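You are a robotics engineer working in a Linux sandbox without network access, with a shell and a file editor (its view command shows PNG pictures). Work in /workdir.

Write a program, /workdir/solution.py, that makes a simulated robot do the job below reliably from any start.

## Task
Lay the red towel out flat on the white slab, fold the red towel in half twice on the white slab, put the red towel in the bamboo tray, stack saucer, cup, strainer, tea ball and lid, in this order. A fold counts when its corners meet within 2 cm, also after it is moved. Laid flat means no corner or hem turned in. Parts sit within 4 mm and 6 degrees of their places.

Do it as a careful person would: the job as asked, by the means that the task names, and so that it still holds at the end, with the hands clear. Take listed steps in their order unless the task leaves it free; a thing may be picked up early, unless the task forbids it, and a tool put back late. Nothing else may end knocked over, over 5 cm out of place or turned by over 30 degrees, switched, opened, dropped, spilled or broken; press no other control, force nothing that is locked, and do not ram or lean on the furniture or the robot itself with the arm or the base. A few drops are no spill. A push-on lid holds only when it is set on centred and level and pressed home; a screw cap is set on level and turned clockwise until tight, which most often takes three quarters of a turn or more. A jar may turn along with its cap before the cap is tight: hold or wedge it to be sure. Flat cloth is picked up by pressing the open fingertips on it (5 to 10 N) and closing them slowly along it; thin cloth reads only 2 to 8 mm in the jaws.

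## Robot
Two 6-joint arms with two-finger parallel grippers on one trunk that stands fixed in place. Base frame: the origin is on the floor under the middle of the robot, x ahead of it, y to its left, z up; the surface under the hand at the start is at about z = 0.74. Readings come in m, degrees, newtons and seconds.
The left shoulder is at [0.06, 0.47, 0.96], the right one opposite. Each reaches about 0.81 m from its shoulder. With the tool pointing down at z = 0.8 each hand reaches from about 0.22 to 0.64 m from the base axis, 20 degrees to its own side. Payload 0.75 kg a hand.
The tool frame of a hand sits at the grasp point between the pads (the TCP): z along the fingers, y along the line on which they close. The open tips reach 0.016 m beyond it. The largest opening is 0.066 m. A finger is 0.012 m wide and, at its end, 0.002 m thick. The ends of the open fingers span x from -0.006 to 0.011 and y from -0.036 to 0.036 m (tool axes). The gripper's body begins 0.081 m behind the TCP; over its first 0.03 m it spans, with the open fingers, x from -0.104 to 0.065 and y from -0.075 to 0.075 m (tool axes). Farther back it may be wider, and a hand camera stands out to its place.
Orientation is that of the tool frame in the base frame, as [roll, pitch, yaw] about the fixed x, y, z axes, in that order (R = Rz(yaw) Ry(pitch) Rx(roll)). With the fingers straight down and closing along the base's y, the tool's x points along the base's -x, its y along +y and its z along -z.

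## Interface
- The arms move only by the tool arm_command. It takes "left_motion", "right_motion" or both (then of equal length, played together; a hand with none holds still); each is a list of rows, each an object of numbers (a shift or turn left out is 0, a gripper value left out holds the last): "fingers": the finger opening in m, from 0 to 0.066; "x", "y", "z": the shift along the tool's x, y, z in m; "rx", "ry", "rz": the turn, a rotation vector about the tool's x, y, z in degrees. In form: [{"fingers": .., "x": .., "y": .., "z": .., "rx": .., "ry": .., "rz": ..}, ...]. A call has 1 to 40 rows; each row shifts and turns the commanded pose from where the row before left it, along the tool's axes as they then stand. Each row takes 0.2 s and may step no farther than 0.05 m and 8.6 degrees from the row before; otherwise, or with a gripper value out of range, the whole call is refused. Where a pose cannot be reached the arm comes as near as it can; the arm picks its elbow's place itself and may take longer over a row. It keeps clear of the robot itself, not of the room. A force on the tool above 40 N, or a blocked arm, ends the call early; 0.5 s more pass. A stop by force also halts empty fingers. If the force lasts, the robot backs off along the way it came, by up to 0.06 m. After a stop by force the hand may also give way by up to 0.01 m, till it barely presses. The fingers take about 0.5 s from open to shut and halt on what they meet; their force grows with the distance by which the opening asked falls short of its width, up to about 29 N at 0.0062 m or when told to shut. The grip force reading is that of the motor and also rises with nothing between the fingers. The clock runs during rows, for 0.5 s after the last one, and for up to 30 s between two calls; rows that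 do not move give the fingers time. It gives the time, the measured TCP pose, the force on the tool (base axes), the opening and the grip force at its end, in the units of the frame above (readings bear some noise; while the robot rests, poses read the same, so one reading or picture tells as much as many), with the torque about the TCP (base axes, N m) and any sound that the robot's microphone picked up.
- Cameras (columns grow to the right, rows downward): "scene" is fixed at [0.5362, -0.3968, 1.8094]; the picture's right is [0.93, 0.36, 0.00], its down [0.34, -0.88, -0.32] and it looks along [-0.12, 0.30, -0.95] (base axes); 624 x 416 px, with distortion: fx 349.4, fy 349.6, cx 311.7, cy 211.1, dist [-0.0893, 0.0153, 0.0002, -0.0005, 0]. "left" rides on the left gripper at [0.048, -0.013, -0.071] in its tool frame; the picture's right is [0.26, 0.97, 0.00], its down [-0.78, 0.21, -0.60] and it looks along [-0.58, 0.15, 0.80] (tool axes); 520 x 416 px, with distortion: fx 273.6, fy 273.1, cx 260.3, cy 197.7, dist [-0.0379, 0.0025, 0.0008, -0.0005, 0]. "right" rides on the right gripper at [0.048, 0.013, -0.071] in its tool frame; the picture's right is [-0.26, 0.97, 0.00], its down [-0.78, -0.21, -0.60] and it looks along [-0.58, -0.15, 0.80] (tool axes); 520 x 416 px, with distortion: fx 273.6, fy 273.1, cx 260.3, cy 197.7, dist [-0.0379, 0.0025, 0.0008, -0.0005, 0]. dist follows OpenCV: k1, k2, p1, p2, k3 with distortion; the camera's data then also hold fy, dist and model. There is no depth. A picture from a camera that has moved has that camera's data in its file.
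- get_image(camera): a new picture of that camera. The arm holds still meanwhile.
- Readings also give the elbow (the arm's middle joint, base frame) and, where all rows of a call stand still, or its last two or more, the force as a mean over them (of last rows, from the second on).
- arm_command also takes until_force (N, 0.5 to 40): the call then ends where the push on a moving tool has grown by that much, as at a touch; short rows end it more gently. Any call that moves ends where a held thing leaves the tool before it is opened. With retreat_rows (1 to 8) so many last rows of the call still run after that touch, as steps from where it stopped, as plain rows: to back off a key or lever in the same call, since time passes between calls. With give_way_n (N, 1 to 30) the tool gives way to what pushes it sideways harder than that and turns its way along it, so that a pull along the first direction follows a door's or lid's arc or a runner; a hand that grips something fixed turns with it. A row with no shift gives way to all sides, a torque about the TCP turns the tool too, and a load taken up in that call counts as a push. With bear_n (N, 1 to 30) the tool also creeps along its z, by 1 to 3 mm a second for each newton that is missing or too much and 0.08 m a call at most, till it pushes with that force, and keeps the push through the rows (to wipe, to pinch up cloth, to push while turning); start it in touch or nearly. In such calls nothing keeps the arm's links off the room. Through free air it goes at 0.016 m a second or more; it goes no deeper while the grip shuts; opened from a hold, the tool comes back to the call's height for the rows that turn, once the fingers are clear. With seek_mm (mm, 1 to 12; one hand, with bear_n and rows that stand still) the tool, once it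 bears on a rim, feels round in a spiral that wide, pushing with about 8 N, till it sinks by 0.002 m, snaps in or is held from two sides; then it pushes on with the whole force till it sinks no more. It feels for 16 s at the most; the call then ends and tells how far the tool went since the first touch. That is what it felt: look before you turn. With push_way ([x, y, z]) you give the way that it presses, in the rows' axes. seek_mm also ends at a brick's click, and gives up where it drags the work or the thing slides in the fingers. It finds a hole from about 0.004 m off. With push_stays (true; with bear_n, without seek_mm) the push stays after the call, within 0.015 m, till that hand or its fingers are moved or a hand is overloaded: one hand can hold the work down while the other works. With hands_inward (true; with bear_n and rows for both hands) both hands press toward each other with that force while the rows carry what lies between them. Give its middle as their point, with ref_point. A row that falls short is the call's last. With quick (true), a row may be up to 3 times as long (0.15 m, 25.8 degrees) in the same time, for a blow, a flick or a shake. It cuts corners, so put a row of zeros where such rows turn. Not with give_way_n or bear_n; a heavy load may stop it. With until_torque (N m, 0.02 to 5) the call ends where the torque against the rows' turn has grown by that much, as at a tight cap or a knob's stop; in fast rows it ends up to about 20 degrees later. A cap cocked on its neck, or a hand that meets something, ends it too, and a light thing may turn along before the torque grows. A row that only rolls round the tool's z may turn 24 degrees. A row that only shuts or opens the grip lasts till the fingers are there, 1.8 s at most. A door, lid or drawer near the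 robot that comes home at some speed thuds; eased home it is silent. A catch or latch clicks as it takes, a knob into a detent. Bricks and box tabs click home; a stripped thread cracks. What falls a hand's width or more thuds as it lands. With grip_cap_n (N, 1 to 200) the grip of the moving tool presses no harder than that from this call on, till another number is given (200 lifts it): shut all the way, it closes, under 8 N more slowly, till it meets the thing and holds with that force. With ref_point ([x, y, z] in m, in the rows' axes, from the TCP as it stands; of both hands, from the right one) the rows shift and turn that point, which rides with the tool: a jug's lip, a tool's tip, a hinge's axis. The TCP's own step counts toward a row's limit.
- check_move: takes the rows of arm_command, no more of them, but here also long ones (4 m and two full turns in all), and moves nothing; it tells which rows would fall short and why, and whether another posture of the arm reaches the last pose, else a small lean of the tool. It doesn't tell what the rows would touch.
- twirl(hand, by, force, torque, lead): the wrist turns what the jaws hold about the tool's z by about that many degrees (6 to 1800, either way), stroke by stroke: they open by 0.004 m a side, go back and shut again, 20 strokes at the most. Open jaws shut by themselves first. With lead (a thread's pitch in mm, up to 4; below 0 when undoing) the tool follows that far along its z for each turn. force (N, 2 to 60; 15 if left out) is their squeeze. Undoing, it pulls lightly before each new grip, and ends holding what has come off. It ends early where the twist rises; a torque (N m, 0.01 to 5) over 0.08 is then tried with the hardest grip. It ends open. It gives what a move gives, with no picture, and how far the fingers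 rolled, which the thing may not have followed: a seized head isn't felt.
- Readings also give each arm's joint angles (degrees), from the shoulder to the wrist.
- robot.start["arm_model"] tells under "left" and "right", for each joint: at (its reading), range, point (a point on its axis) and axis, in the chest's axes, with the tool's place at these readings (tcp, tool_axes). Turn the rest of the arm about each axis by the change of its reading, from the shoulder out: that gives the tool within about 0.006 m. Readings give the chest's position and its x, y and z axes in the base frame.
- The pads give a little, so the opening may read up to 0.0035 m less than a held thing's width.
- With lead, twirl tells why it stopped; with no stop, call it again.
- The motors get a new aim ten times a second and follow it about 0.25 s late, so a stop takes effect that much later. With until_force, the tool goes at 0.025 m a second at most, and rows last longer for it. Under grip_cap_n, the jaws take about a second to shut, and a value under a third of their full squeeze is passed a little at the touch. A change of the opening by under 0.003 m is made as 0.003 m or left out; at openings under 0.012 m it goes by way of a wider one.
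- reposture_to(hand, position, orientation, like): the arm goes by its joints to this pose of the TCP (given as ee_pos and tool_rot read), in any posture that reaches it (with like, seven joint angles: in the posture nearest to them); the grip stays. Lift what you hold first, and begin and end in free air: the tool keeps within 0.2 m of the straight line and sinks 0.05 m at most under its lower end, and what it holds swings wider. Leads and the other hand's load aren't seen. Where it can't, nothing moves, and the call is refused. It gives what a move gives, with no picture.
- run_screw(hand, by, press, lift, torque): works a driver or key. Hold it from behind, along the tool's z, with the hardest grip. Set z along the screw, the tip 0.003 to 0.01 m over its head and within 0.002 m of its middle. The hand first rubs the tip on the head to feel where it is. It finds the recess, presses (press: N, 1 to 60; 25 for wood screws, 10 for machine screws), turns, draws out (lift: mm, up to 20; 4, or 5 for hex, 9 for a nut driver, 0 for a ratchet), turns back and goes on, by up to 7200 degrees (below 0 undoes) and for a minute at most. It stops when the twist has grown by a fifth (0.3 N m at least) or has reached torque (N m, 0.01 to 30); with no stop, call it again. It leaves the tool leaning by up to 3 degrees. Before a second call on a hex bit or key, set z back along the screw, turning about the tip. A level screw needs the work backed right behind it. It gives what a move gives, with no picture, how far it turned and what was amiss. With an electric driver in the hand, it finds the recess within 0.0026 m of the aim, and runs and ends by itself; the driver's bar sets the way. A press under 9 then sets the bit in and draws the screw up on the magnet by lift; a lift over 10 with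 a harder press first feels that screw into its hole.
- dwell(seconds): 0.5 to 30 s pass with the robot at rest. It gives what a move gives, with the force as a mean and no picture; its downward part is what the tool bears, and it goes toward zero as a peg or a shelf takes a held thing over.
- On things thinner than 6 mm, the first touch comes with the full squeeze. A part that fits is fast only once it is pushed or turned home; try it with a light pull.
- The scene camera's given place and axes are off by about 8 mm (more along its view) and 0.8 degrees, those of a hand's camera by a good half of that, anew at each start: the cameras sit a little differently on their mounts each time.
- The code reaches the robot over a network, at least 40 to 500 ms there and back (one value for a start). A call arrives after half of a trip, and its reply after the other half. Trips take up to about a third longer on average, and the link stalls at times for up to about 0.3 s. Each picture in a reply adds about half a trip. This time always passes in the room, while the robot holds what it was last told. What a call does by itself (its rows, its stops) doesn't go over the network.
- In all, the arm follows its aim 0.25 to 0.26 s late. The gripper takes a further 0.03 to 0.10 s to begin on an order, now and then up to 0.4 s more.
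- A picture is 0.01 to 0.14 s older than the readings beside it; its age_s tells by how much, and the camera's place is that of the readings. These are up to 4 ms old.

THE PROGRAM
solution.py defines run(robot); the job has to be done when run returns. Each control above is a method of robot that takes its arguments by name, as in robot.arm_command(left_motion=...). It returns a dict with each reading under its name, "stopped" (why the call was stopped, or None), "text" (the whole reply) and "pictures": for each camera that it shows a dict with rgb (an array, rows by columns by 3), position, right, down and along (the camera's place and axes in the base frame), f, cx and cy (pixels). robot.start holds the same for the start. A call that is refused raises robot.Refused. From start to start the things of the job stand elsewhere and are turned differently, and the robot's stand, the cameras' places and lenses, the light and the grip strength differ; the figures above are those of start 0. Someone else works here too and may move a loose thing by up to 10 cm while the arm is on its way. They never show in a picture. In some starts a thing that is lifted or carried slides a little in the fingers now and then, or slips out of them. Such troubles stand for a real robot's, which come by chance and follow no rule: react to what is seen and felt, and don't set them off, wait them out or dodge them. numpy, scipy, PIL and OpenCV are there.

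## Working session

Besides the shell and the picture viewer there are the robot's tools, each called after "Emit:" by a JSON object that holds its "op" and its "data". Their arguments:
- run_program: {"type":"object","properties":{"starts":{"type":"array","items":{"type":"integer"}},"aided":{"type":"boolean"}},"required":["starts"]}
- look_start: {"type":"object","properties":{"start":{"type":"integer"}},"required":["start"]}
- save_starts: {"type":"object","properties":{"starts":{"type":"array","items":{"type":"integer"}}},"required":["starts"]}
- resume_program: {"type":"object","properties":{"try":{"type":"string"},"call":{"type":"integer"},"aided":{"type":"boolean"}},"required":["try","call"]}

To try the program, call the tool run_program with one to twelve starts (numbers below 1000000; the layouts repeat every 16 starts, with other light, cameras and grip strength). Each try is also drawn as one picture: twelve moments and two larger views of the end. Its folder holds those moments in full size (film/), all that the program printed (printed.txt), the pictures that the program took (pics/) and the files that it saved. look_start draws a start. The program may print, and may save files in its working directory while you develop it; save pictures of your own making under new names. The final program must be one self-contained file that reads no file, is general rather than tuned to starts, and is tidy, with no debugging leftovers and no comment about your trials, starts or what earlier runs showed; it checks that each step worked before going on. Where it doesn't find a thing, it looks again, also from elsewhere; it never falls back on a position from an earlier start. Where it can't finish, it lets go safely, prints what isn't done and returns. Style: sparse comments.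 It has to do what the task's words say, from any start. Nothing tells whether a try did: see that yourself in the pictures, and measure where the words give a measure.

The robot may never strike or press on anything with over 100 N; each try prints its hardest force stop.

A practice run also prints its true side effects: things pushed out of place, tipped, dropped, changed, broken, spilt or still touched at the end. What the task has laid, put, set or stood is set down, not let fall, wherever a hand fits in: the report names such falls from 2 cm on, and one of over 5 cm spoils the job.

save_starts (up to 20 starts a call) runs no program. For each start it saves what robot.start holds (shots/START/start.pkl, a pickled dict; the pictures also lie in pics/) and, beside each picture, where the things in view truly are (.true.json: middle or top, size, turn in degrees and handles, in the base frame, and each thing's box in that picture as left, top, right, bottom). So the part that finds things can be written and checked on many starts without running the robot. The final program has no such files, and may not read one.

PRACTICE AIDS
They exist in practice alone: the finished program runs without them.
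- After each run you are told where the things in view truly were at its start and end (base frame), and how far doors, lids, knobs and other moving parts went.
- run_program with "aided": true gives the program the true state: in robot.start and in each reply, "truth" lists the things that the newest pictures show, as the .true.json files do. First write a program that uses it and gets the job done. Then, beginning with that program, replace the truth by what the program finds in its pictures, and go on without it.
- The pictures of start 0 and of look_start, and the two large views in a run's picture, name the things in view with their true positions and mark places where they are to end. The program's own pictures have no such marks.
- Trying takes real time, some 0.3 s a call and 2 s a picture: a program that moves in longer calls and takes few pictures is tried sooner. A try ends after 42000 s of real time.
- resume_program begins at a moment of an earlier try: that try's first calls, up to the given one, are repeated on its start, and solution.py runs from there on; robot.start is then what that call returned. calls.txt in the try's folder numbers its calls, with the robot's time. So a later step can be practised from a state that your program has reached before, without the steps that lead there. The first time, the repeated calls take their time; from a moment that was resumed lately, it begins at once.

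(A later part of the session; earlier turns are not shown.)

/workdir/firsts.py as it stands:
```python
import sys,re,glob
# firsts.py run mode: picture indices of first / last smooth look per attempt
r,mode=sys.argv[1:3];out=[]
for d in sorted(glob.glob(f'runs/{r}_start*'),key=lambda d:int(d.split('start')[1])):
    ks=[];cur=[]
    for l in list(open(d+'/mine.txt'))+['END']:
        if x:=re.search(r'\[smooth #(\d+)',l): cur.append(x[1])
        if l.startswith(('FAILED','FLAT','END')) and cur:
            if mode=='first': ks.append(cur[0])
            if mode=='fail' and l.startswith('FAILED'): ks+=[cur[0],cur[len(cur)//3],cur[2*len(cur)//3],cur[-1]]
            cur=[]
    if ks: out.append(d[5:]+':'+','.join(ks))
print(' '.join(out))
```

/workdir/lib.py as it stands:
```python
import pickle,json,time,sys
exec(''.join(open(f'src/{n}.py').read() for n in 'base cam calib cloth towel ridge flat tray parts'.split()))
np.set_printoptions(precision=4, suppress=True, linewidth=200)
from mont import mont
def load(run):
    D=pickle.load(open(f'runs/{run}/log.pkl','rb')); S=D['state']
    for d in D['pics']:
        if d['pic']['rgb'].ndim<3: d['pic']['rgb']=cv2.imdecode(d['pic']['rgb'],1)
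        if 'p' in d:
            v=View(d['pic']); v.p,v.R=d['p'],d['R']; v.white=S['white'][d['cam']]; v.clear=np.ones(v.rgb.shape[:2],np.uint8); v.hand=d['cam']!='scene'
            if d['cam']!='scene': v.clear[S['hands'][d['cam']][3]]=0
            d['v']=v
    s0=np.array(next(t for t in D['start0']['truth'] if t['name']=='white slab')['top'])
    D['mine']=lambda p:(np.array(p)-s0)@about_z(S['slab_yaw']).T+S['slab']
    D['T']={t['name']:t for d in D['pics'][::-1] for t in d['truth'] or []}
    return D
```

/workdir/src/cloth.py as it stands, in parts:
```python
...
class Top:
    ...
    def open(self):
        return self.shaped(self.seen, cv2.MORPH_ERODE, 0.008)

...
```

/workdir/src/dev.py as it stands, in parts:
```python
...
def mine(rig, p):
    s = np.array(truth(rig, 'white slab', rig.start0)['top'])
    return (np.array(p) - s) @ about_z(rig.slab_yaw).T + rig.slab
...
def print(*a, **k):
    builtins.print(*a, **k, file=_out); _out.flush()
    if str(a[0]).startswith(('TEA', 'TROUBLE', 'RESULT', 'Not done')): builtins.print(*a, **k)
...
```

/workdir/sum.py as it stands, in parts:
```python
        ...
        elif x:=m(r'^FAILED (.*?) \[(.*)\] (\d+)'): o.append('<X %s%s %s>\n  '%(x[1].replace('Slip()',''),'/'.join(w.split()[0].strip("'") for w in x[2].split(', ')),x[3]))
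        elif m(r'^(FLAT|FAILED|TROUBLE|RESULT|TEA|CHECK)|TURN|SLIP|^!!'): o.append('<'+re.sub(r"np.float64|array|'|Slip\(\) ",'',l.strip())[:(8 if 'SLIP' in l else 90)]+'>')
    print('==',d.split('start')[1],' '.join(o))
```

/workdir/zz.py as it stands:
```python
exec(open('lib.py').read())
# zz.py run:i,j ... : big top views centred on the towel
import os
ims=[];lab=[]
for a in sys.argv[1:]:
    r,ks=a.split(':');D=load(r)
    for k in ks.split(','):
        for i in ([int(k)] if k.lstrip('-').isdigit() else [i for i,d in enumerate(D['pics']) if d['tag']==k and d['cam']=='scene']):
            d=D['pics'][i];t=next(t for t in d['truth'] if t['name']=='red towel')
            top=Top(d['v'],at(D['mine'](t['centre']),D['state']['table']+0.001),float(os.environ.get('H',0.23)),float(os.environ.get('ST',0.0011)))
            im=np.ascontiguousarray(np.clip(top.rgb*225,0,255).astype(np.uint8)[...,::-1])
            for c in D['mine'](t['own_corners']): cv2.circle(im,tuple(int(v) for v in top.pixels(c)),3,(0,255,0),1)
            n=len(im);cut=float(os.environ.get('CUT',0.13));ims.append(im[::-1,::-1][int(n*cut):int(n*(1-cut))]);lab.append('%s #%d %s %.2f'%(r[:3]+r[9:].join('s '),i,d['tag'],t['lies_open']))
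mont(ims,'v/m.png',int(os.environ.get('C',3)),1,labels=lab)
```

Emit:
{"op": "run_program", "data": {"starts": [32,33,34,35,36,37,38,39,40,41,42,43], "aided": true}}

```text
start 32: the program ran to its end; ended at 1287 s after 739 calls; force stops 0; side effects: none; picture: runs/161_start32/film.png
truly, at the start (base frame, m): red towel middle [0.526, 0.111, 0.76], its own corners [[0.582, 0.207, 0.742], [0.473, 0.121, 0.741], [0.503, -0.007, 0.741], [0.597, 0.148, 0.744]], 25% lying open; white slab top [0.448, -0.02, 0.74], turned -90.0 degrees; towel tray top [0.464, -0.36, 0.746], turned -104.0 degrees; green saucer middle [0.318, 0.258, 0.757], turned -25.0 degrees; green tea cup middle [0.421, 0.372, 0.783], turned -90.0 degrees; tea strainer middle [0.634, 0.316, 0.761], turned 72.0 degrees; pressed tea ball middle [0.535, 0.277, 0.762], turned -91.0 degrees; green cup lid middle [0.309, 0.372, 0.766], turned 86.0 degrees; tea board middle [0.423, 0.325, 0.747], turned -90.0 degrees; bamboo tray middle [0.464, -0.36, 0.751], turned -104.0 degrees
truly, at the end (base frame, m): red towel middle [0.431, -0.082, 0.743], its own corners [[0.337, -0.247, 0.752], [0.611, -0.013, 0.746], [0.611, -0.01, 0.744], [0.337, -0.247, 0.747]], 48% lying open; white slab top [0.448, -0.02, 0.74], turned -90.0 degrees; towel tray top [0.467, -0.365, 0.746], turned -107.0 degrees; green saucer middle [0.318, 0.258, 0.757], turned -25.0 degrees; green tea cup middle [0.32, 0.259, 0.788], turned -112.0 degrees; green cup lid middle [0.318, 0.26, 0.833], turned 68.0 degrees; bamboo tray middle [0.467, -0.365, 0.751], turned -107.0 degrees; tea board middle [0.423, 0.325, 0.747], turned -90.0 degrees
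Not done: folding the towel into the tray (it did not come out neatly folded).
RESULT t=1106 pairs 360 362 cross 5 4 all 362 [[-157, 81, 12], [49, 376, 6], [48, 379, 4], [-157, 81, 7]]
TEA [('2.2', '31'), ('1.4', '14'), ('1.4', '-7'), ('1.0', '31')] 1286.7

start 33: the program ran to its end; ended at 1265 s after 667 calls; force stops 0; side effects: none; picture: runs/161_start33/film.png
truly, at the start (base frame, m): red towel middle [0.51, 0.071, 0.762], its own corners [[0.546, 0.179, 0.742], [0.462, 0.062, 0.741], [0.536, -0.044, 0.741], [0.604, 0.168, 0.741]], 24% lying open; white slab top [0.448, -0.02, 0.74], turned -90.0 degrees; towel tray top [0.408, -0.34, 0.746], turned -89.0 degrees; green saucer middle [0.306, 0.364, 0.757], turned -4.0 degrees; green tea cup middle [0.402, 0.37, 0.783], turned -92.0 degrees; tea strainer middle [0.427, 0.254, 0.771], turned -108.0 degrees; pressed tea ball middle [0.512, 0.27, 0.762], turned -94.0 degrees; green cup lid middle [0.548, 0.386, 0.766], turned 112.0 degrees; tea board middle [0.402, 0.323, 0.747], turned -92.0 degrees
truly, at the end (base frame, m): red towel middle [0.439, -0.088, 0.743], its own corners [[0.348, -0.239, 0.753], [0.616, -0.012, 0.748], [0.624, -0.005, 0.741], [0.344, -0.227, 0.758]], 49% lying open; white slab top [0.448, -0.02, 0.74], turned -90.0 degrees; towel tray top [0.413, -0.343, 0.746], turned -93.0 degrees; green saucer middle [0.306, 0.364, 0.757], turned -4.0 degrees; green tea cup middle [0.306, 0.364, 0.788], turned -99.0 degrees; green cup lid middle [0.305, 0.366, 0.833], turned 101.0 degrees; tea board middle [0.402, 0.323, 0.747], turned -92.0 degrees; bamboo tray middle [0.413, -0.343, 0.751], turned -93.0 degrees
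Not done: folding the towel into the tray (it did not come out neatly folded).
RESULT t=1078 pairs 351 358 cross 14 13 all 362 [[-65, 102, 13], [200, 331, 8], [208, 338, 1], [-69, 114, 18]]
TEA [('0.0', '31'), ('2.0', '14'), ('1.0', '-7'), ('1.0', '31')] 1264.0

start 34: the program ran to its end; ended at 1225 s after 622 calls; force stops 0; side effects: none; picture: runs/161_start34/film.png
truly, at the start (base frame, m): red towel middle [0.595, 0.174, 0.762], its own corners [[0.614, 0.284, 0.742], [0.545, 0.157, 0.741], [0.584, 0.044, 0.741], [0.68, 0.236, 0.741]], 23% lying open; white slab top [0.448, 0.03, 0.74], turned -90.0 degrees; towel tray top [0.466, -0.365, 0.746], turned -78.0 degrees; green saucer middle [0.314, 0.348, 0.757], turned -168.0 degrees; green tea cup middle [0.676, 0.348, 0.773], turned 108.0 degrees; tea strainer middle [0.435, 0.305, 0.771], turned 163.0 degrees; pressed tea ball middle [0.535, 0.327, 0.762], turned -91.0 degrees; green cup lid middle [0.483, 0.446, 0.766], turned 3.0 degrees; tea board middle [0.423, 0.375, 0.747], turned -90.0 degrees; bamboo tray middle [0.466, -0.365, 0.751], turned -78.0 degrees
truly, at the end (base frame, m): red towel middle [0.446, -0.046, 0.744], its own corners [[0.548, -0.005, 0.741], [0.543, 0.008, 0.741], [0.546, 0.013, 0.743], [0.541, 0.016, 0.744]], 28% lying open; white slab top [0.448, 0.03, 0.74], turned -90.0 degrees; towel tray top [0.47, -0.369, 0.746], turned -81.0 degrees; green saucer middle [0.314, 0.348, 0.757], turned -168.0 degrees; green tea cup middle [0.315, 0.349, 0.788], turned 98.0 degrees; green cup lid middle [0.315, 0.348, 0.833], turned -20.0 degrees; tea board middle [0.423, 0.375, 0.747], turned -90.0 degrees; bamboo tray middle [0.47, -0.369, 0.751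], turned -81.0 degrees
Not done: folding the towel into the tray (it did not come out neatly folded).
RESULT t=1046 pairs 14 6 cross 22 6 all 22 [[151, 336, 1], [149, 350, 1], [153, 354, 3], [148, 358, 4]]
TEA [('1.4', '31'), ('1.0', '14'), ('3.6', '-7'), ('0.0', '31')] 1224.2

start 35: the program ran to its end; ended at 1197 s after 622 calls; force stops 0; side effects: none; picture: runs/161_start35/film.png
truly, at the start (base frame, m): red towel middle [0.507, 0.098, 0.762], its own corners [[0.529, 0.206, 0.741], [0.463, 0.086, 0.741], [0.537, -0.018, 0.741], [0.594, 0.16, 0.741]], 22% lying open; white slab top [0.448, -0.02, 0.74], turned -90.0 degrees; towel tray top [0.44, -0.411, 0.746], turned -95.0 degrees; green saucer middle [0.344, 0.3, 0.757], turned -163.0 degrees; green tea cup middle [0.472, 0.353, 0.783], turned -87.0 degrees; tea strainer middle [0.499, 0.272, 0.771], turned 15.0 degrees; pressed tea ball middle [0.591, 0.264, 0.762], turned -89.0 degrees; green cup lid middle [0.711, 0.282, 0.756], turned -15.0 degrees; tea board middle [0.476, 0.307, 0.747], turned -87.0 degrees
truly, at the end (base frame, m): red towel middle [0.307, -0.025, 0.747], its own corners [[0.42, 0.132, 0.741], [0.297, -0.205, 0.741], [0.3, -0.207, 0.747], [0.268, 0.135, 0.746]], 46% lying open; white slab top [0.448, -0.02, 0.74], turned -90.0 degrees; towel tray top [0.438, -0.413, 0.746], turned -97.0 degrees; green saucer middle [0.344, 0.3, 0.757], turned -163.0 degrees; green tea cup middle [0.345, 0.299, 0.788], turned -102.0 degrees; tea strainer middle [0.345, 0.3, 0.802], turned 8.0 degrees; green cup lid middle [0.346, 0.3, 0.833], turned 0.0 degrees; bamboo tray middle [0.438, -0.413, 0.751], turned -97.0 degrees; tea board middle [0.476, 0.307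, 0.747], turned -87.0 degrees
Not done: folding the towel into the tray (it did not come out neatly folded).
RESULT t=1013 pairs 359 343 cross 152 7 all 360 [[-77, 538, 1], [-165, 190, 1], [-162, 188, 7], [-228, 525, 6]]
TEA [('1.4', '31'), ('1.0', '14'), ('1.0', '-8'), ('1.0', '31')] 1196.7

start 36: the program ran to its end; ended at 1345 s after 788 calls; force stops 0; side effects: none; picture: runs/161_start36/film.png
truly, at the start (base frame, m): red towel middle [0.569, 0.129, 0.764], its own corners [[0.626, 0.22, 0.741], [0.52, 0.125, 0.741], [0.514, 0.022, 0.741], [0.688, 0.154, 0.741]], 22% lying open; white slab top [0.448, 0.03, 0.74], turned -90.0 degrees; towel tray top [0.437, -0.258, 0.746], turned -76.0 degrees; green saucer middle [0.302, 0.361, 0.757], turned 94.0 degrees; green tea cup middle [0.408, 0.405, 0.783], turned -88.0 degrees; tea strainer middle [0.439, 0.311, 0.771], turned -88.0 degrees; pressed tea ball middle [0.526, 0.315, 0.762], turned -89.0 degrees; green cup lid middle [0.678, 0.369, 0.756], turned -109.0 degrees; tea board middle [0.412, 0.358, 0.747], turned -88.0 degrees; bamboo tray middle [0.437, -0.258, 0.751], turned -76.0 degrees
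truly, at the end (base frame, m): red towel middle [0.457, -0.058, 0.745], its own corners [[0.57, -0.057, 0.741], [0.559, -0.025, 0.741], [0.562, -0.014, 0.741], [0.557, -0.001, 0.753]], 29% lying open; white slab top [0.448, 0.03, 0.74], turned -90.0 degrees; towel tray top [0.44, -0.262, 0.746], turned -77.0 degrees; green saucer middle [0.302, 0.361, 0.757], turned 94.0 degrees; green tea cup middle [0.302, 0.361, 0.788], turned -101.0 degrees; green cup lid middle [0.301, 0.36, 0.833], turned -129.0 degrees; tea board middle [0.412, 0.358, 0.747], turned -88.0 degrees; bamboo tray middle [0.44, -0.262, 0.751], turned -77.0 degrees
Not done: folding the towel into the tray (it did not come out neatly folded).
RESULT t=1194 pairs 34 18 cross 59 11 all 59 [[178, 165, 1], [175, 198, 1], [181, 208, 1], [179, 222, 13]]
TEA [('0.0', '31'), ('1.0', '14'), ('3.2', '-7'), ('1.0', '31')] 1345.1

start 37: the program ran to its end; ended at 1365 s after 724 calls; force stops 0; side effects: none; picture: runs/161_start37/film.png
truly, at the start (base frame, m): red towel middle [0.585, 0.047, 0.761], its own corners [[0.565, 0.155, 0.741], [0.541, 0.019, 0.742], [0.63, -0.052, 0.741], [0.652, 0.103, 0.741]], 20% lying open; white slab top [0.498, -0.02, 0.74], turned -90.0 degrees; towel tray top [0.433, -0.326, 0.746], turned -94.0 degrees; green saucer middle [0.365, 0.244, 0.757], turned 48.0 degrees; green tea cup middle [0.52, 0.365, 0.783], turned -104.0 degrees; tea strainer middle [0.504, 0.241, 0.771], turned 36.0 degrees; pressed tea ball middle [0.596, 0.276, 0.762], turned -91.0 degrees; green cup lid middle [0.645, 0.346, 0.763], turned -104.0 degrees; tea board middle [0.484, 0.323, 0.747], turned -90.0 degrees; bamboo tray middle [0.433, -0.326, 0.751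], turned -94.0 degrees
truly, at the end (base frame, m): red towel middle [0.459, -0.084, 0.744], its own corners [[0.641, -0.069, 0.741], [0.34, -0.217, 0.743], [0.331, -0.219, 0.741], [0.651, -0.023, 0.741]], 48% lying open; white slab top [0.498, -0.02, 0.74], turned -90.0 degrees; towel tray top [0.436, -0.334, 0.746], turned -97.0 degrees; green saucer middle [0.365, 0.244, 0.757], turned 48.0 degrees; green tea cup middle [0.367, 0.243, 0.788], turned -128.0 degrees; green cup lid middle [0.367, 0.245, 0.833], turned -130.0 degrees; bamboo tray middle [0.436, -0.334, 0.751], turned -97.0 degrees; tea board middle [0.484, 0.323, 0.747], turned -90.0 degrees
Not done: folding the towel into the tray (it did not come out neatly folded).
RESULT t=1196 pairs 335 375 cross 47 9 all 375 [[187, 272, 1], [-102, 101, 3], [-111, 99, 1], [193, 319, 1]]
TEA [('2.2', '31'), ('2.0', '14'), ('1.0', '-8'), ('0.0', '31')] 1364.2

start 38: the program ran to its end; ended at 1420 s after 740 calls; force stops 0; side effects: tea ball on the floor; picture: runs/161_start38/film.png
truly, at the start (base frame, m): red towel middle [0.565, 0.076, 0.762], its own corners [[0.61, 0.183, 0.741], [0.508, 0.082, 0.742], [0.561, -0.024, 0.741], [0.677, 0.101, 0.749]], 19% lying open; white slab top [0.498, -0.02, 0.74], turned -90.0 degrees; towel tray top [0.459, -0.415, 0.746], turned -82.0 degrees; green saucer middle [0.325, 0.243, 0.757], turned 113.0 degrees; green tea cup middle [0.451, 0.369, 0.783], turned -90.0 degrees; tea strainer middle [0.469, 0.25, 0.771], turned -160.0 degrees; pressed tea ball middle [0.565, 0.274, 0.762], turned -92.0 degrees; green cup lid middle [0.586, 0.393, 0.766], turned -164.0 degrees; tea board middle [0.453, 0.322, 0.747], turned -90.0 degrees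; bamboo tray middle [0.459, -0.415, 0.751], turned -82.0 degrees
truly, at the end (base frame, m): red towel middle [0.465, 0.043, 0.753], its own corners [[0.634, 0.15, 0.744], [0.377, 0.041, 0.751], [0.263, 0.047, 0.748], [0.592, 0.098, 0.742]], 32% lying open; white slab top [0.498, -0.02, 0.74], turned -90.0 degrees; towel tray top [0.464, -0.417, 0.746], turned -84.0 degrees; green saucer middle [0.325, 0.243, 0.757], turned 113.0 degrees; green tea cup middle [0.325, 0.243, 0.788], turned -115.0 degrees; tea strainer middle [0.325, 0.242, 0.802], turned -173.0 degrees; green cup lid middle [0.586, 0.393, 0.766], turned -164.0 degrees; bamboo tray middle [0.464, -0.417, 0.751], turned -84.0 degrees; tea board middle [0.453, 0.322, 0.747], turned -90.0 degrees
Not done: folding the towel into the tray (it did not come out neatly folded).
RESULT t=969 pairs 279 333 cross 67 114 all 385 [[240, 543, 4], [-28, 467, 11], [-141, 487, 8], [192, 497, 2]]
Not done: stacking the tea things (the saucer was not found).
TEA [('0.0', '31'), ('1.0', '14'), ('1465.5', '-791'), ('301.5', '-36')] 1419.7

start 39: the program ran to its end; ended at 1176 s after 675 calls; force stops 0; side effects: none; picture: runs/161_start39/film.png
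truly, at the start (base frame, m): red towel middle [0.567, 0.102, 0.761], its own corners [[0.609, 0.216, 0.742], [0.519, 0.11, 0.741], [0.555, -0.01, 0.741], [0.668, 0.121, 0.741]], 25% lying open; white slab top [0.448, 0.03, 0.74], turned -90.0 degrees; towel tray top [0.386, -0.348, 0.746], turned -88.0 degrees; green saucer middle [0.681, 0.282, 0.747], turned -93.0 degrees; green tea cup middle [0.311, 0.442, 0.783], turned 166.0 degrees; tea strainer middle [0.433, 0.316, 0.771], turned 85.0 degrees; pressed tea ball middle [0.51, 0.318, 0.762], turned -92.0 degrees; green cup lid middle [0.565, 0.407, 0.762], turned -7.0 degrees; tea board middle [0.399, 0.367, 0.747], turned -91.0 degrees; bamboo tray middle [0.386, -0.348, 0.751], turned -88.0 degrees
truly, at the end (base frame, m): red towel middle [0.428, -0.094, 0.744], its own corners [[0.301, -0.241, 0.743], [0.622, -0.048, 0.741], [0.612, -0.065, 0.762], [0.308, -0.235, 0.758]], 49% lying open; white slab top [0.448, 0.03, 0.74], turned -90.0 degrees; towel tray top [0.387, -0.352, 0.746], turned -89.0 degrees; green saucer middle [0.681, 0.282, 0.747], turned -93.0 degrees; green tea cup middle [0.68, 0.282, 0.778], turned 127.0 degrees; tea strainer middle [0.681, 0.282, 0.792], turned 92.0 degrees; green cup lid middle [0.681, 0.282, 0.823], turned -22.0 degrees; bamboo tray middle [0.387, -0.352, 0.751], turned -89.0 degrees; tea board middle [0.399, 0.367, 0.747], turned -91.0 degrees
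Not done: folding the towel into the tray (it did not come out neatly folded).
RESULT t=998 pairs 375 348 cross 18 29 all 375 [[-85, 109, 3], [241, 294, 1], [230, 277, 22], [-78, 115, 18]]
TEA [('1.0', '31'), ('1.0', '14'), ('8.1', '-7'), ('0.0', '31')] 1176.2

start 40: the program ran to its end; ended at 984 s after 554 calls; force stops 0; side effects: none; picture: runs/161_start40/film.png
truly, at the start (base frame, m): red towel middle [0.578, 0.054, 0.761], its own corners [[0.61, 0.162, 0.741], [0.527, 0.043, 0.741], [0.551, -0.066, 0.741], [0.642, 0.111, 0.741]], 19% lying open; white slab top [0.498, -0.07, 0.74], turned -90.0 degrees; towel tray top [0.456, -0.425, 0.746], turned -86.0 degrees; green saucer middle [0.426, 0.22, 0.757], turned -86.0 degrees; green tea cup middle [0.51, 0.302, 0.783], turned -86.0 degrees; tea strainer middle [0.544, 0.209, 0.771], turned -86.0 degrees; pressed tea ball middle [0.631, 0.216, 0.762], turned -87.0 degrees; green cup lid middle [0.612, 0.305, 0.766], turned -86.0 degrees
truly, at the end (base frame, m): red towel middle [0.419, -0.053, 0.746], its own corners [[0.546, -0.027, 0.741], [0.496, -0.004, 0.741], [0.501, 0.014, 0.741], [0.502, -0.007, 0.741]], 29% lying open; white slab top [0.498, -0.07, 0.74], turned -90.0 degrees; towel tray top [0.461, -0.426, 0.746], turned -89.0 degrees; green saucer middle [0.426, 0.22, 0.757], turned -86.0 degrees; green tea cup middle [0.426, 0.219, 0.788], turned -99.0 degrees; tea strainer middle [0.427, 0.219, 0.802], turned -91.0 degrees; green cup lid middle [0.427, 0.219, 0.833], turned -103.0 degrees; bamboo tray middle [0.461, -0.426, 0.751], turned -89.0 degrees
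Not done: folding the towel into the tray (it did not come out neatly folded).
RESULT t=829 pairs 55 21 cross 48 19 all 61 [[103, 397, 1], [54, 422, 1], [60, 440, 1], [60, 419, 1]]
TEA [('1.0', '31'), ('1.0', '14'), ('0.0', '-7'), ('0.0', '31')] 983.4

start 41: the program ran to its end; ended at 1458 s after 850 calls; force stops 1, the hardest at 40 N; side effects: none; picture: runs/161_start41/film.png
truly, at the start (base frame, m): red towel middle [0.563, 0.052, 0.76], its own corners [[0.603, 0.163, 0.741], [0.512, 0.047, 0.741], [0.54, -0.07, 0.741], [0.663, 0.089, 0.741]], 22% lying open; white slab top [0.448, -0.02, 0.74], turned -90.0 degrees; towel tray top [0.435, -0.298, 0.746], turned -84.0 degrees; green saucer middle [0.303, 0.278, 0.757], turned -137.0 degrees; green tea cup middle [0.668, 0.216, 0.773], turned -141.0 degrees; tea strainer middle [0.464, 0.261, 0.771], turned 169.0 degrees; pressed tea ball middle [0.53, 0.27, 0.762], turned -87.0 degrees; green cup lid middle [0.551, 0.356, 0.766], turned -88.0 degrees; tea board middle [0.415, 0.309, 0.747], turned -86.0 degrees; bamboo tray middle [0.435, -0.298, 0.751], turned -84.0 degrees
truly, at the end (base frame, m): red towel middle [0.419, -0.081, 0.743], its own corners [[0.289, -0.23, 0.759], [0.611, -0.03, 0.748], [0.615, -0.012, 0.745], [0.291, -0.228, 0.758]], 49% lying open; white slab top [0.448, -0.02, 0.74], turned -90.0 degrees; towel tray top [0.441, -0.299, 0.746], turned -87.0 degrees; green saucer middle [0.303, 0.278, 0.757], turned -137.0 degrees; green tea cup middle [0.303, 0.278, 0.788], turned -127.0 degrees; green cup lid middle [0.303, 0.278, 0.833], turned -114.0 degrees; tea board middle [0.415, 0.309, 0.747], turned -86.0 degrees; bamboo tray middle [0.441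, -0.299, 0.751], turned -87.0 degrees
Not done: folding the towel into the tray (it did not come out neatly folded).
RESULT t=1286 pairs 379 390 cross 3 19 all 392 [[-143, 82, 19], [195, 254, 8], [200, 272, 5], [-141, 84, 18]]
TEA [('0.0', '31'), ('1.0', '14'), ('0.0', '-7'), ('1.0', '31')] 1458.0

start 42: the program ran to its end; ended at 957 s after 485 calls; force stops 0; side effects: none; picture: runs/161_start42/film.png
truly, at the start (base frame, m): red towel middle [0.554, 0.105, 0.76], its own corners [[0.548, 0.225, 0.74], [0.489, 0.09, 0.741], [0.607, 0.009, 0.741], [0.583, 0.228, 0.741]], 27% lying open; white slab top [0.448, -0.02, 0.74], turned -90.0 degrees; towel tray top [0.421, -0.305, 0.746], turned -81.0 degrees; green saucer middle [0.315, 0.262, 0.758], turned -87.0 degrees; green tea cup middle [0.4, 0.342, 0.783], turned -87.0 degrees; tea strainer middle [0.49, 0.325, 0.772], turned -34.0 degrees; pressed tea ball middle [0.52, 0.254, 0.763], turned -97.0 degrees; green cup lid middle [0.747, 0.298, 0.756], turned -51.0 degrees; tea board middle [0.405, 0.295, 0.748], turned -87.0 degrees; bamboo tray middle [0.421, -0.305, 0.751], turned -81.0 degrees
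truly, at the end (base frame, m): red towel middle [0.398, -0.321, 0.749], its own corners [[0.295, -0.273, 0.748], [0.294, -0.269, 0.75], [0.299, -0.268, 0.752], [0.304, -0.266, 0.747]], 26% lying open; white slab top [0.448, -0.02, 0.74], turned -90.0 degrees; towel tray top [0.422, -0.312, 0.746], turned -83.0 degrees; green saucer middle [0.283, 0.249, 0.757], turned -103.0 degrees; green tea cup middle [0.283, 0.249, 0.788], turned -119.0 degrees; green cup lid middle [0.282, 0.248, 0.833], turned -65.0 degrees; bamboo tray middle [0.422, -0.312, 0.751], turned -83.0 degrees; tea board middle [0.379, 0.256, 0.747], turned -102.0 degrees
RESULT t=757 pairs 5 7 cross 11 5 all 11 [[-120, 53, 8], [-121, 57, 10], [-115, 58, 12], [-110, 59, 7]]
TEA [('0.0', '31'), ('1.4', '14'), ('1.0', '-7'), ('0.0', '31')] 956.5

start 43: the program ran to its end; ended at 1534 s after 897 calls; force stops 0; side effects: none; picture: runs/161_start43/film.png
truly, at the start (base frame, m): red towel middle [0.598, 0.093, 0.761], its own corners [[0.636, 0.204, 0.742], [0.543, 0.086, 0.741], [0.574, -0.04, 0.741], [0.655, 0.157, 0.741]], 24% lying open; white slab top [0.498, 0.03, 0.74], turned -90.0 degrees; towel tray top [0.462, -0.335, 0.746], turned -120.0 degrees; green saucer middle [0.381, 0.341, 0.757], turned -93.0 degrees; green tea cup middle [0.542, 0.432, 0.783], turned -154.0 degrees; tea strainer middle [0.497, 0.316, 0.771], turned -93.0 degrees; pressed tea ball middle [0.584, 0.312, 0.762], turned -94.0 degrees; green cup lid middle [0.676, 0.446, 0.756], turned -137.0 degrees; tea board middle [0.474, 0.365, 0.747], turned -93.0 degrees; bamboo tray middle [0.462, -0.335, 0.751], turned -120.0 degrees
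truly, at the end (base frame, m): red towel middle [0.444, -0.049, 0.744], its own corners [[0.521, 0.039, 0.741], [0.556, -0.01, 0.741], [0.571, -0.049, 0.747], [0.534, -0.004, 0.741]], 33% lying open; white slab top [0.498, 0.03, 0.74], turned -90.0 degrees; towel tray top [0.465, -0.34, 0.746], turned -121.0 degrees; green saucer middle [0.381, 0.341, 0.757], turned -93.0 degrees; green tea cup middle [0.381, 0.34, 0.788], turned -171.0 degrees; green cup lid middle [0.382, 0.34, 0.833], turned -160.0 degrees; tea board middle [0.474, 0.365, 0.747], turned -93.0 degrees; bamboo tray middle [0.465, -0.34, 0.751], turned -121.0 degrees
Not done: folding the towel into the tray (it did not come out neatly folded).
RESULT t=1380 pairs 60 59 cross 45 42 all 101 [[-138, 354, 1], [-83, 329, 1], [-51, 302, 7], [-105, 323, 1]]
TEA [('1.0', '31'), ('1.0', '14'), ('3.2', '-7'), ('0.0', '31')] 1534.0
```

```bash
cd /workdir; sed -i "s/|SLIP|^!!'/|SLIP|^!! (call|ref)'/" sum.py; python3 sum.py 161 | sed 's/put_towel_away\///g; s/, /,/g'
```

```text
== 32 miss H43 taut426(2:5,0:20) miss taut290(2:6,3:29) 44 <X flatten/turn_over 203>
   H23 H39 taut404(2:8,0:25) miss taut299(1:35,0:24) 63 <X flatten/turn_over 374>
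   H45 taut378(2:26,0:31) H36 taut364(2:30,0:34) H37 taut419(2:31,0:17) taut285(2:31,3:22) 64 <X flatten/turn_over 595>
   H45 taut404(2:29,0:17) H42 taut404(2:29,0:22) taut318(1:18,0:22) 79 S3 91 S2 95 A(1:180,2:180,3:139) <TURN> 75 S6 88 S2 95 S2 98 A() I A() 99 <FLAT 0.99 0.752 953.2> <CHECK True [[4,3,3,0],[4,4,6,8]]> FOLD(6 6) <X second_fold/pinch 1076>
   <X Trouble('it did not come out neatly folded')put_towel_away 1083>
   <RESULT t=1106 pairs 360 362 cross 5 4 all 362 [[-157,81,12],[49,376,6],[48,379,4],> <SLIP 0.0> <TEA [(2.2,31),(1.4,14),(1.4,-7),(1.0,31)] 1286.7>
== 33 H45 miss taut404(3:23,1:31) H44 taut419(3:32,1:30) taut338(3:21,2:7) 77 S6 81 S6 84 S1 98 A(1:127) I A(1:121) I A(1:115) I A(1:114) S1 100 A(1:119) I A(1:112) 100 <FLAT 1.0 0.755 461.1> <CHECK True [[5,5,7,5],[7,7,9,8]]> FOLD(6 9) <CHECK False [[3,14,10,6],[7,8,16,8]]> FOLD(25 54 24 8 54) <X second_fold/folded 604>
   miss H39 taut358(2:31,0:70) H40 taut425(2:30,0:23) taut322(2:31,3:27) 73 S6 79 S1 95 S0 98 A() I A() 99 <FLAT 0.99 0.748 899.5> <CHECK True [[5,5,5,5],[8,8,10,10]]> FOLD(6 11) <X second_fold/pinch 1043>
   <X Trouble('it did not come out neatly folded')put_towel_away 1052>
   <RESULT t=1078 pairs 351 358 cross 14 13 all 362 [[-65,102,13],[200,331,8],[208,338,> <TEA [(0.0,31),(2.0,14),(1.0,-7),(1.0,31)] 1264.0>
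== 34 H44 taut427(2:10,0:25) taut318(2:10,3:15) 85 S6 93 S1 98 A() I A() 98 <FLAT 0.98 0.756 245.2> <CHECK True [[1,5,5,3],[4,6,7,8]]> FOLD(10 9) <X second_fold/pinch 390>
   miss H28 H38 taut377(0:76,1:25) H45 miss taut360(0:80,1:27) H39 taut361(0:85,1:21) H45 taut431(3:22,1:27) taut332(3:22,2:7) 78 S6 86 S6 89 S1 98 A(1:125) I A() 99 <FLAT 0.99 0.751 870.8> <CHECK True [[4,7,3,5],[6,4,6,8]]> FOLD(2 6) <CHECK False [[10,11,10,5],[7,9,11,16]]> FOLD(14 6 22 6 22) <X second_fold/folded 1017>
   <X Trouble('it did not come out neatly folded')put_towel_away 1019>
   <RESULT t=1046 pairs 14 6 cross 22 6 all 22 [[151,336,1],[149,350,1],[153,354,3],[> <TEA [(1.4,31),(1.0,14),(3.6,-7),(0.0,31)] 1224.2>
== 35 H36 taut346(0:31,1:87) H36 taut400(0:31,2:27) H45 taut433(0:29,2:27) taut303(3:26,2:27) 68 S6 77 S1 87 S0 96 A(1:112) I A(1:120) I A(1:110) S1 98 A(1:120) I A() 99 <FLAT 0.99 0.75 479.8> <CHECK True [[6,3,5,3],[8,8,6,8]]> FOLD(10 3) <X second_fold/pinch 627>
   H24 H37 taut356(3:40,1:15) H33 taut358(3:45,1:16) H38 taut365(3:43,2:9) H38 taut382(3:29,2:10) taut340(3:23,2:10) 46 <X flatten/turn_over 984>
   <X Trouble('it did not come out neatly folded')put_towel_away 987>
   <RESULT t=1013 pairs 359 343 cross 152 7 all 360 [[-77,538,1],[-165,190,1],[-162,188> <TEA [(1.4,31),(1.0,14),(1.0,-8),(1.0,31)] 1196.7>
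== 36 H45 taut430(2:14,0:26) taut314(2:16,3:3) 80 S6 94 S2 96 A() I A(1:109) S1 97 A(1:110) I A() S1 97 A() I A(1:109) S2 97 A(1:111) I A(1:110,2:109) S2 97 A() I A() A(1:180,2:180) <TURN> 89 S6 93 S1 100 A() I A() 99 <FLAT 0.99 0.752 495.6> <CHECK True [[2,1,1,1],[12,12,12,11]]> FOLD(9 12) <CHECK False [[17,29,35,-124],[-12,55,20,1]]> FOLD(86 87 15 11 87) <X second_fold/folded 652>
   miss H32 taut258(0:15,2:155) H37 taut420(0:14,2:22) taut325(0:14,1:11) 73 S6 77 S0 79 S1 90 A(0:140,1:180,2:180) <TURN> 86 S6 95 A() I A() S1 98 A() I A() 98 <FLAT 0.98 0.749 1039.6> <CHECK True [[3,5,3,5],[8,12,10,8]]> FOLD(2 6) <CHECK False [[-3,15,12,4],[6,18,28,9]]> FOLD(34 19 59 11 59) <X second_fold/folded 1169>
   <X Trouble('it did not come out neatly folded')put_towel_away 1171>
   <RESULT t=1194 pairs 34 18 cross 59 11 all 59 [[178,165,1],[175,198,1],[181,208,1],> <TEA [(0.0,31),(1.0,14),(3.2,-7),(1.0,31)] 1345.1>
== 37 H38 taut420(0:27,2:27) taut337(3:22,2:28) 40 <X flatten/turn_over 161>
   H42 taut399(0:8,2:30) H41 taut382(0:17,2:31) H40 taut406(0:18,2:27) taut271(0:18,1:3) 60 <X flatten/turn_over 396>
   H28 H40 taut386(0:19,2:25) H40 taut383(0:41,2:24) H41 taut403(0:41,2:30) taut293(0:41,1:26) 71 S6 70 S6 73 S1 79 A(0:126,1:180,2:180) <TURN> 80 S6 81 S6 90 S1 97 A(1:132) I A(1:131) I A(1:131) I A(1:123) S1 99 A(1:126) I A(1:114) I A(1:116) I A() 99 <FLAT 0.99 0.751 1033.4> <CHECK True [[1,4,3,3],[4,6,6,9]]> FOLD(3 9) <X second_fold/pinch 1164>
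   <X Trouble('it did not come out neatly folded')put_towel_away 1172>
   <RESULT t=1196 pairs 335 375 cross 47 9 all 375 [[187,272,1],[-102,101,3],[-111,99,> <TEA [(2.2,31),(2.0,14),(1.0,-8),(0.0,31)] 1364.2>
== 38 H39 taut425(0:29,2:50) taut280(3:16,2:50) 80 S6 90 S1 99 A(3:128) S3 98 A(3:138) A(1:180,2:180,3:135) <TURN> 88 S6 91 S2 99 A(2:138) S2 100 A(2:136) I A(2:134) I A(2:117) I A(2:115) A(1:180,2:180) <TURN> 88 S6 97 S2 100 A() I A() 100 <FLAT 1.0 0.748 654.8> <CHECK True [[5,3,5,6],[10,10,10,10]]> FOLD(4 5) <CHECK False [[8,8,6,6],[6,7,8,13]]> FOLD(20 9 2 10 20) <X second_fold/folded 774>
   H39 taut317(2:2,0:82) H43 taut431(2:2,0:29) <SLIP [(0> <X flatten/lay_out/stretch/draw 925>
   <X Trouble('it did not come out neatly folded')put_towel_away 943>
   <RESULT t=969 pairs 279 333 cross 67 114 all 385 [[240,543,4],[-28,467,11],[-141,487> <SLIP 0.0> <X Trouble('the tea ball is not in its place')stack 1279>
   <X Trouble('the saucer was not found')stack/locate 1346>
   <X Trouble('the saucer was not found')stack/locate 1412>
   <TEA [(0.0,31),(1.0,14),(1465.5,-791),(301.5,-36)] 1419.7>
== 39 H44 taut429(2:6,0:15) taut345(1:13,0:17) 96 A(3:122) S3 97 A(3:109) I A() 98 <FLAT 0.98 0.754 223.6> <CHECK False [[1,2,-1,-3],[8,10,10,10]]> FOLD(18 17) <X first_fold/folded 258>
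   miss H24 H40 taut379(1:27,3:57) H45 taut360(1:27,3:9) H38 taut402(1:6,3:9) miss taut326(2:32,3:11) 53 <X flatten/turn_over 541>
   H41 taut431(1:7,3:12) taut319(1:7,0:17) 97 S1 97 A(3:133) S3 97 A() I A() S1 98 A() I A() S2 100 A() I A() 99 <FLAT 0.99 0.756 842.0> <CHECK True [[1,1,3,-1],[8,6,6,6]]> FOLD(17 23) <X second_fold/pinch 967>
   <X Trouble('it did not come out neatly folded')put_towel_away 974>
   <RESULT t=998 pairs 375 348 cross 18 29 all 375 [[-85,109,3],[241,294,1],[230,277,2> <TEA [(1.0,31),(1.0,14),(8.1,-7),(0.0,31)] 1176.2>
== 40 H43 taut435(0:26,2:12) taut336(3:17,2:12) 71 S6 78 S6 80 S6 83 S1 91 S2 98 A(1:112) I A(1:109) 97 <FLAT 0.97 0.749 306.2> <CHECK True [[4,3,4,5],[6,4,6,8]]> FOLD(22 3) <X Trouble('the hands would meet')second_fold/pinch/move/go/send/send 363>
   miss H26 H45 taut406(3:19,1:16) miss taut282(3:21,2:17) 67 S6 78 S2 98 A(1:127,2:121) I A(1:132) I A() 99 <FLAT 0.99 0.75 655.4> <CHECK True [[4,5,3,5],[6,6,8,8]]> FOLD(25 4) <CHECK False [[0,6,3,-59],[4,22,42,18]]> FOLD(55 21 48 19 61) <X second_fold/folded 802>
   <X Trouble('it did not come out neatly folded')put_towel_away 804>
   <RESULT t=829 pairs 55 21 cross 48 19 all 61 [[103,397,1],[54,422,1],[60,440,1],[6> <TEA [(1.0,31),(1.0,14),(0.0,-7),(0.0,31)] 983.4>
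== 41 H45 taut437(0:29,2:21) taut334(3:22,2:21) 86 S6 <!! call not played 169.8 stopped in row 3 (left hand): the force on the tool passed its li> 87 S6 91 S1 98 A(3:134) S3 98 A(3:130) A(1:180,2:180,3:130) <TURN> 83 S6 87 S6 91 S2 100 A(2:115) I A(2:118) I A(2:119) I A(2:115) S2 100 A(2:118) I A(2:113) 100 <FLAT 1.0 0.75 421.5> <CHECK True [[0,1,2,0],[8,6,6,8]]> FOLD(2 4) <CHECK False [[16,15,8,5],[-2,4,4,4]]> FOLD(5 7 15 12 16) <X second_fold/folded 530>
   H32 <X flatten/take_diagonal/take_end/end_of 568>
   H22 H38 taut363(1:38,0:16) H41 taut362(2:29,0:17) H35 taut355(2:29,3:14) H38 taut359(2:24,3:15) H38 taut426(2:23,0:16) miss taut319(1:32,0:16) 81 S6 85 S1 93 A(3:129) S3 92 A(3:134) A(1:180,2:180,3:131) <TURN> 88 S6 89 S2 99 A() I A() 99 <FLAT 0.99 0.75 1133.5> <CHECK True [[4,2,4,1],[4,6,6,8]]> FOLD(6 7) <X second_fold/pinch 1255>
   <X Trouble('it did not come out neatly folded')put_towel_away 1263>
   <RESULT t=1286 pairs 379 390 cross 3 19 all 392 [[-143,82,19],[195,254,8],[200,272,> <TEA [(0.0,31),(1.0,14),(0.0,-7),(1.0,31)] 1458.0>
== 42 H22 H45 taut421(2:19,0:22) taut342(2:20,3:3) 67 S6 80 S1 93 S1 96 S1 97 S0 96 S4 98 A(1:180,2:180) <TURN> 87 S6 89 S4 95 S4 98 S5 98 A() I A() 99 <FLAT 0.99 0.747 544.3> <CHECK True [[-1,0,-1,3],[3,8,7,6]]> FOLD(2 5) <CHECK True [[4,3,3,3],[1,4,4,5]]> FOLD(4 12 16 7 17) <CHECK True [[5,4,4,3],[4,2,2,4]]> FOLD(5 7 10 5 10) <RESULT t=757 pairs 5 7 cross 11 5 all 11 [[-120,53,8],[-121,57,10],[-115,58,12],[> <TEA [(0.0,31),(1.4,14),(1.0,-7),(0.0,31)] 956.5>
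== 43 H45 taut435(0:22,2:15) taut325(3:30,2:13) 77 S6 84 S1 99 A() I A() 98 <FLAT 0.98 0.751 239.6> <CHECK True [[4,3,3,1],[10,8,8,6]]> FOLD(10 9) <X second_fold/pinch 361>
   H27 H38 taut382(1:67,0:17) H39 taut380(2:16,0:17) H35 taut339(2:17,0:23) H38 taut378(1:74,0:22) taut322(2:28,0:22) 53 <X flatten/turn_over 686>
   H42 taut428(2:30,0:20) miss taut317(1:24,0:19) 73 S6 79 S1 96 S2 96 S3 94 S2 97 A(1:180,2:180,3:137) <TURN> 72 S6 74 S6 75 A(1:180,2:180) <TURN> 84 S6 89 S1 97 S2 98 A(3:116) S3 97 A() I A() 97 <FLAT 0.97 0.751 1204.9> <CHECK True [[-1,1,1,2],[6,8,8,8]]> FOLD(12 12) <CHECK False [[-18,15,11,-42],[8,31,54,29]]> FOLD(60 59 45 42 101) <X second_fold/folded 1357>
   <X Trouble('it did not come out neatly folded')put_towel_away 1359>
   <RESULT t=1380 pairs 60 59 cross 45 42 all 101 [[-138,354,1],[-83,329,1],[-51,302,7> <TEA [(1.0,31),(1.0,14),(3.2,-7),(0.0,31)] 1534.0>
```

```bash
cd /workdir && cat > p2.py <<'E'
import sys,re,glob
for pat in sys.argv[1:]:
  for f in sorted(glob.glob(f'runs/{pat}_start*/mine.txt')):
    cur=None; p1=''
    for l in open(f):
        if l.startswith('pinched') and cur is None: p1=' '.join(l.split()[-2:])
        if l.startswith('spun'): cur=[f[5:-9],'f1',p1,'spun',*re.findall(r'cross (\d+ \d+)',l)]
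        elif cur is not None:
            if l.startswith('   shut'): cur.append('| '+'/'.join('%.1f'%(g*1e3) for g,_ in eval(l[7:])))
            if l.startswith('pinched') and 'hands' in l: cur.append('>'+'/'.join('%.1f'%(float(g)*1e3) for g in l.split()[-2:]))
            if l.startswith(('FOLD','FAILED')): print(*cur,'=>',l[5:].split('[')[0][:40].strip()); cur=None
E
python3 p2.py 161 158 '15[0-7]' | cut -c1-220
```

```text
161_start32 f1 0.0019 0.0022 spun 5 5 | 1.9/4.1 >1.9/3.4 | 1.9/4.3 >1.9/4.3 | 2.2/7.0 >2.2/7.0 | 1.9/7.4 >1.9/7.4 => D Slip()
161_start33 f1 0.0019 0.0021 spun 5 8 | 5.0/3.7 >2.5/3.0 | 5.4/3.4 >4.0/3.4 => t=594 pairs 25 54 cross 24 8 all 54
161_start33 f1 0.0022 0.0021 spun 6 11 | 2.4/2.1 >1.8/2.1 | 2.2/2.1 >1.8/2.1 | 1.9/3.6 >1.9/2.5 | 1.9/2.5 >1.9/2.5 => D Slip()
161_start34 f1 0.002 0.002 spun 10 8 | 2.0/4.3 >2.0/3.1 | 2.0/4.3 >2.0/4.3 | 2.0/4.3 >2.0/4.3 | 2.0/5.5 >2.0/5.5 => D Slip()
161_start34 f1 0.002 0.002 spun 3 8 | 5.1/2.0 >3.9/2.0 | 5.9/4.3 >3.1/3.5 => t=1007 pairs 14 6 cross 22 6 all 22
161_start35 f1 0.0021 0.0021 spun 10 2 | 4.9/2.3 >3.2/2.3 | 4.2/2.2 >4.2/2.2 | 6.2/2.2 >4.6/2.2 | 3.6/4.6 >3.6/2.3 => D Slip()
161_start36 f1 0.0023 0.0023 spun 10 11 | 1.9/2.3 >1.9/2.3 | 3.4/2.3 >2.7/2.3 | 2.3/2.3 >2.3/2.3 | 3.8/3.4 >3.8/3.4 => t=643 pairs 86 87 cross 15 11 all 87
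161_start36 f1 0.0023 0.0023 spun 3 5 | 4.9/2.3 >3.8/2.3 | 4.9/3.4 >3.8/3.4 => t=1161 pairs 34 19 cross 59 11 all 59
161_start37 f1 0.002 0.002 spun 2 10 | 2.0/4.3 >2.0/3.5 | 2.9/2.6 >2.0/2.6 | 2.3/8.4 >2.3/8.4 | 2.3/2.9 >2.3/2.9 => D Slip()
161_start38 f1 0.002 0.002 spun 3 4 | 5.0/4.3 >4.0/3.2 => t=764 pairs 20 9 cross 2 10 all 20
161_start39 f1 0.0019 0.0021 spun 17 23 | 1.9/10.5 >1.9/10.5 | 2.1/2.9 >2.1/2.9 | 2.2/2.1 >2.2/2.1 | 3.7/5.8 >2.2/4.6 => D Slip()
161_start40 f1 0.0022 0.0022 spun 21 3 => D Trouble('the hands would meet')
161_start40 f1 0.002 0.002 spun 25 4 | 5.0/2.5 >3.9/2.5 | 6.2/4.5 >6.2/3.4 | 4.5/3.4 >3.9/3.4 => t=792 pairs 55 21 cross 48 19 all 61
161_start41 f1 0.002 0.002 spun 3 3 | 3.3/3.3 >3.3/3.3 => t=521 pairs 5 7 cross 15 12 all 16
161_start41 f1 0.002 0.002 spun 5 7 | 5.3/2.6 >4.0/2.0 | 6.3/2.0 >4.6/2.0 | 2.3/2.3 >2.3/2.3 | 4.0/2.3 >4.0/2.3 => D Slip()
161_start42 f1 0.0019 0.0022 spun 2 5 | 5.2/3.3 >4.1/2.2 | 3.3/5.9 >3.3/4.4 => t=681 pairs 4 12 cross 16 7 all 17
161_start43 f1 0.0022 0.0022 spun 11 9 | 1.8/2.9 >1.8/2.2 | 2.6/2.2 >2.6/2.2 | 2.2/2.9 >2.2/2.2 | 2.0/4.2 >2.0/2.2 => D Slip()
161_start43 f1 0.0022 0.0022 spun 13 10 | 5.5/2.4 >3.7/2.4 | 3.7/2.4 >3.7/2.4 | 3.5/2.2 >3.5/2.2 | 5.5/3.1 >3.7/3.1 => t=1348 pairs 60 59 cross 45 42 all 101
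158_start14 f1 0.0022 0.0022 spun 4 8 | 5.4/2.8 >4.1/2.8 => t=332 pairs 19 6 cross 26 16 all 27
158_start15 f1 0.0021 0.0022 spun 2 7 | 2.2/3.1 >2.2/3.1 => t=573 pairs 39 11 cross 35 10 all 44
158_start17 f1 0.0021 0.0021 spun 3 2 | 6.2/6.2 >4.2/4.9 => t=561 pairs 12 10 cross 7 8 all 18
158_start18 f1 0.0022 0.0022 spun 1 7 | 4.1/4.9 >4.1/3.8 => t=423 pairs 13 13 cross 5 12 all 15
158_start20 f1 0.002 0.002 spun 11 8 | 3.6/5.2 >3.6/4.2 => t=458 pairs 17 6 cross 13 9 all 17
158_start22 f1 0.0022 0.002 spun 5 4 | 4.4/3.2 >3.6/3.2 => D Trouble('the hands would meet')
150_start2 f1  spun 5 7 >2.6/2.9 => t=320 pairs 63 65 cross 90 102 all 140
151_start2 f1  spun 5 7 >2.0/3.2 => t=305 pairs 14 14 cross 4 5 all 14
152_start2 f1  spun 5 7 >5.5/3.5 => t=304 pairs 38 48 cross 7 19 all 52
153_start2 f1  spun 5 7 >2.3/12.2 => t=306 pairs 22 86 cross 173 210 all 210
154_start2 f1  spun 5 7 >4.1/4.9 >6.1/6.4 >6.1/7.8 >7.8/8.1 => D Slip()
156_start2 f1  spun 5 7 | 5.8/5.2 >4.3/3.8 => t=315 pairs 13 8 cross 5 10 all 14
```

```bash
cd /workdir && H=.26 ST=.0019 C=7 CUT=0.1 python3 zz.py $(python3 firsts.py 161 first)
```

```text
(no output)
```

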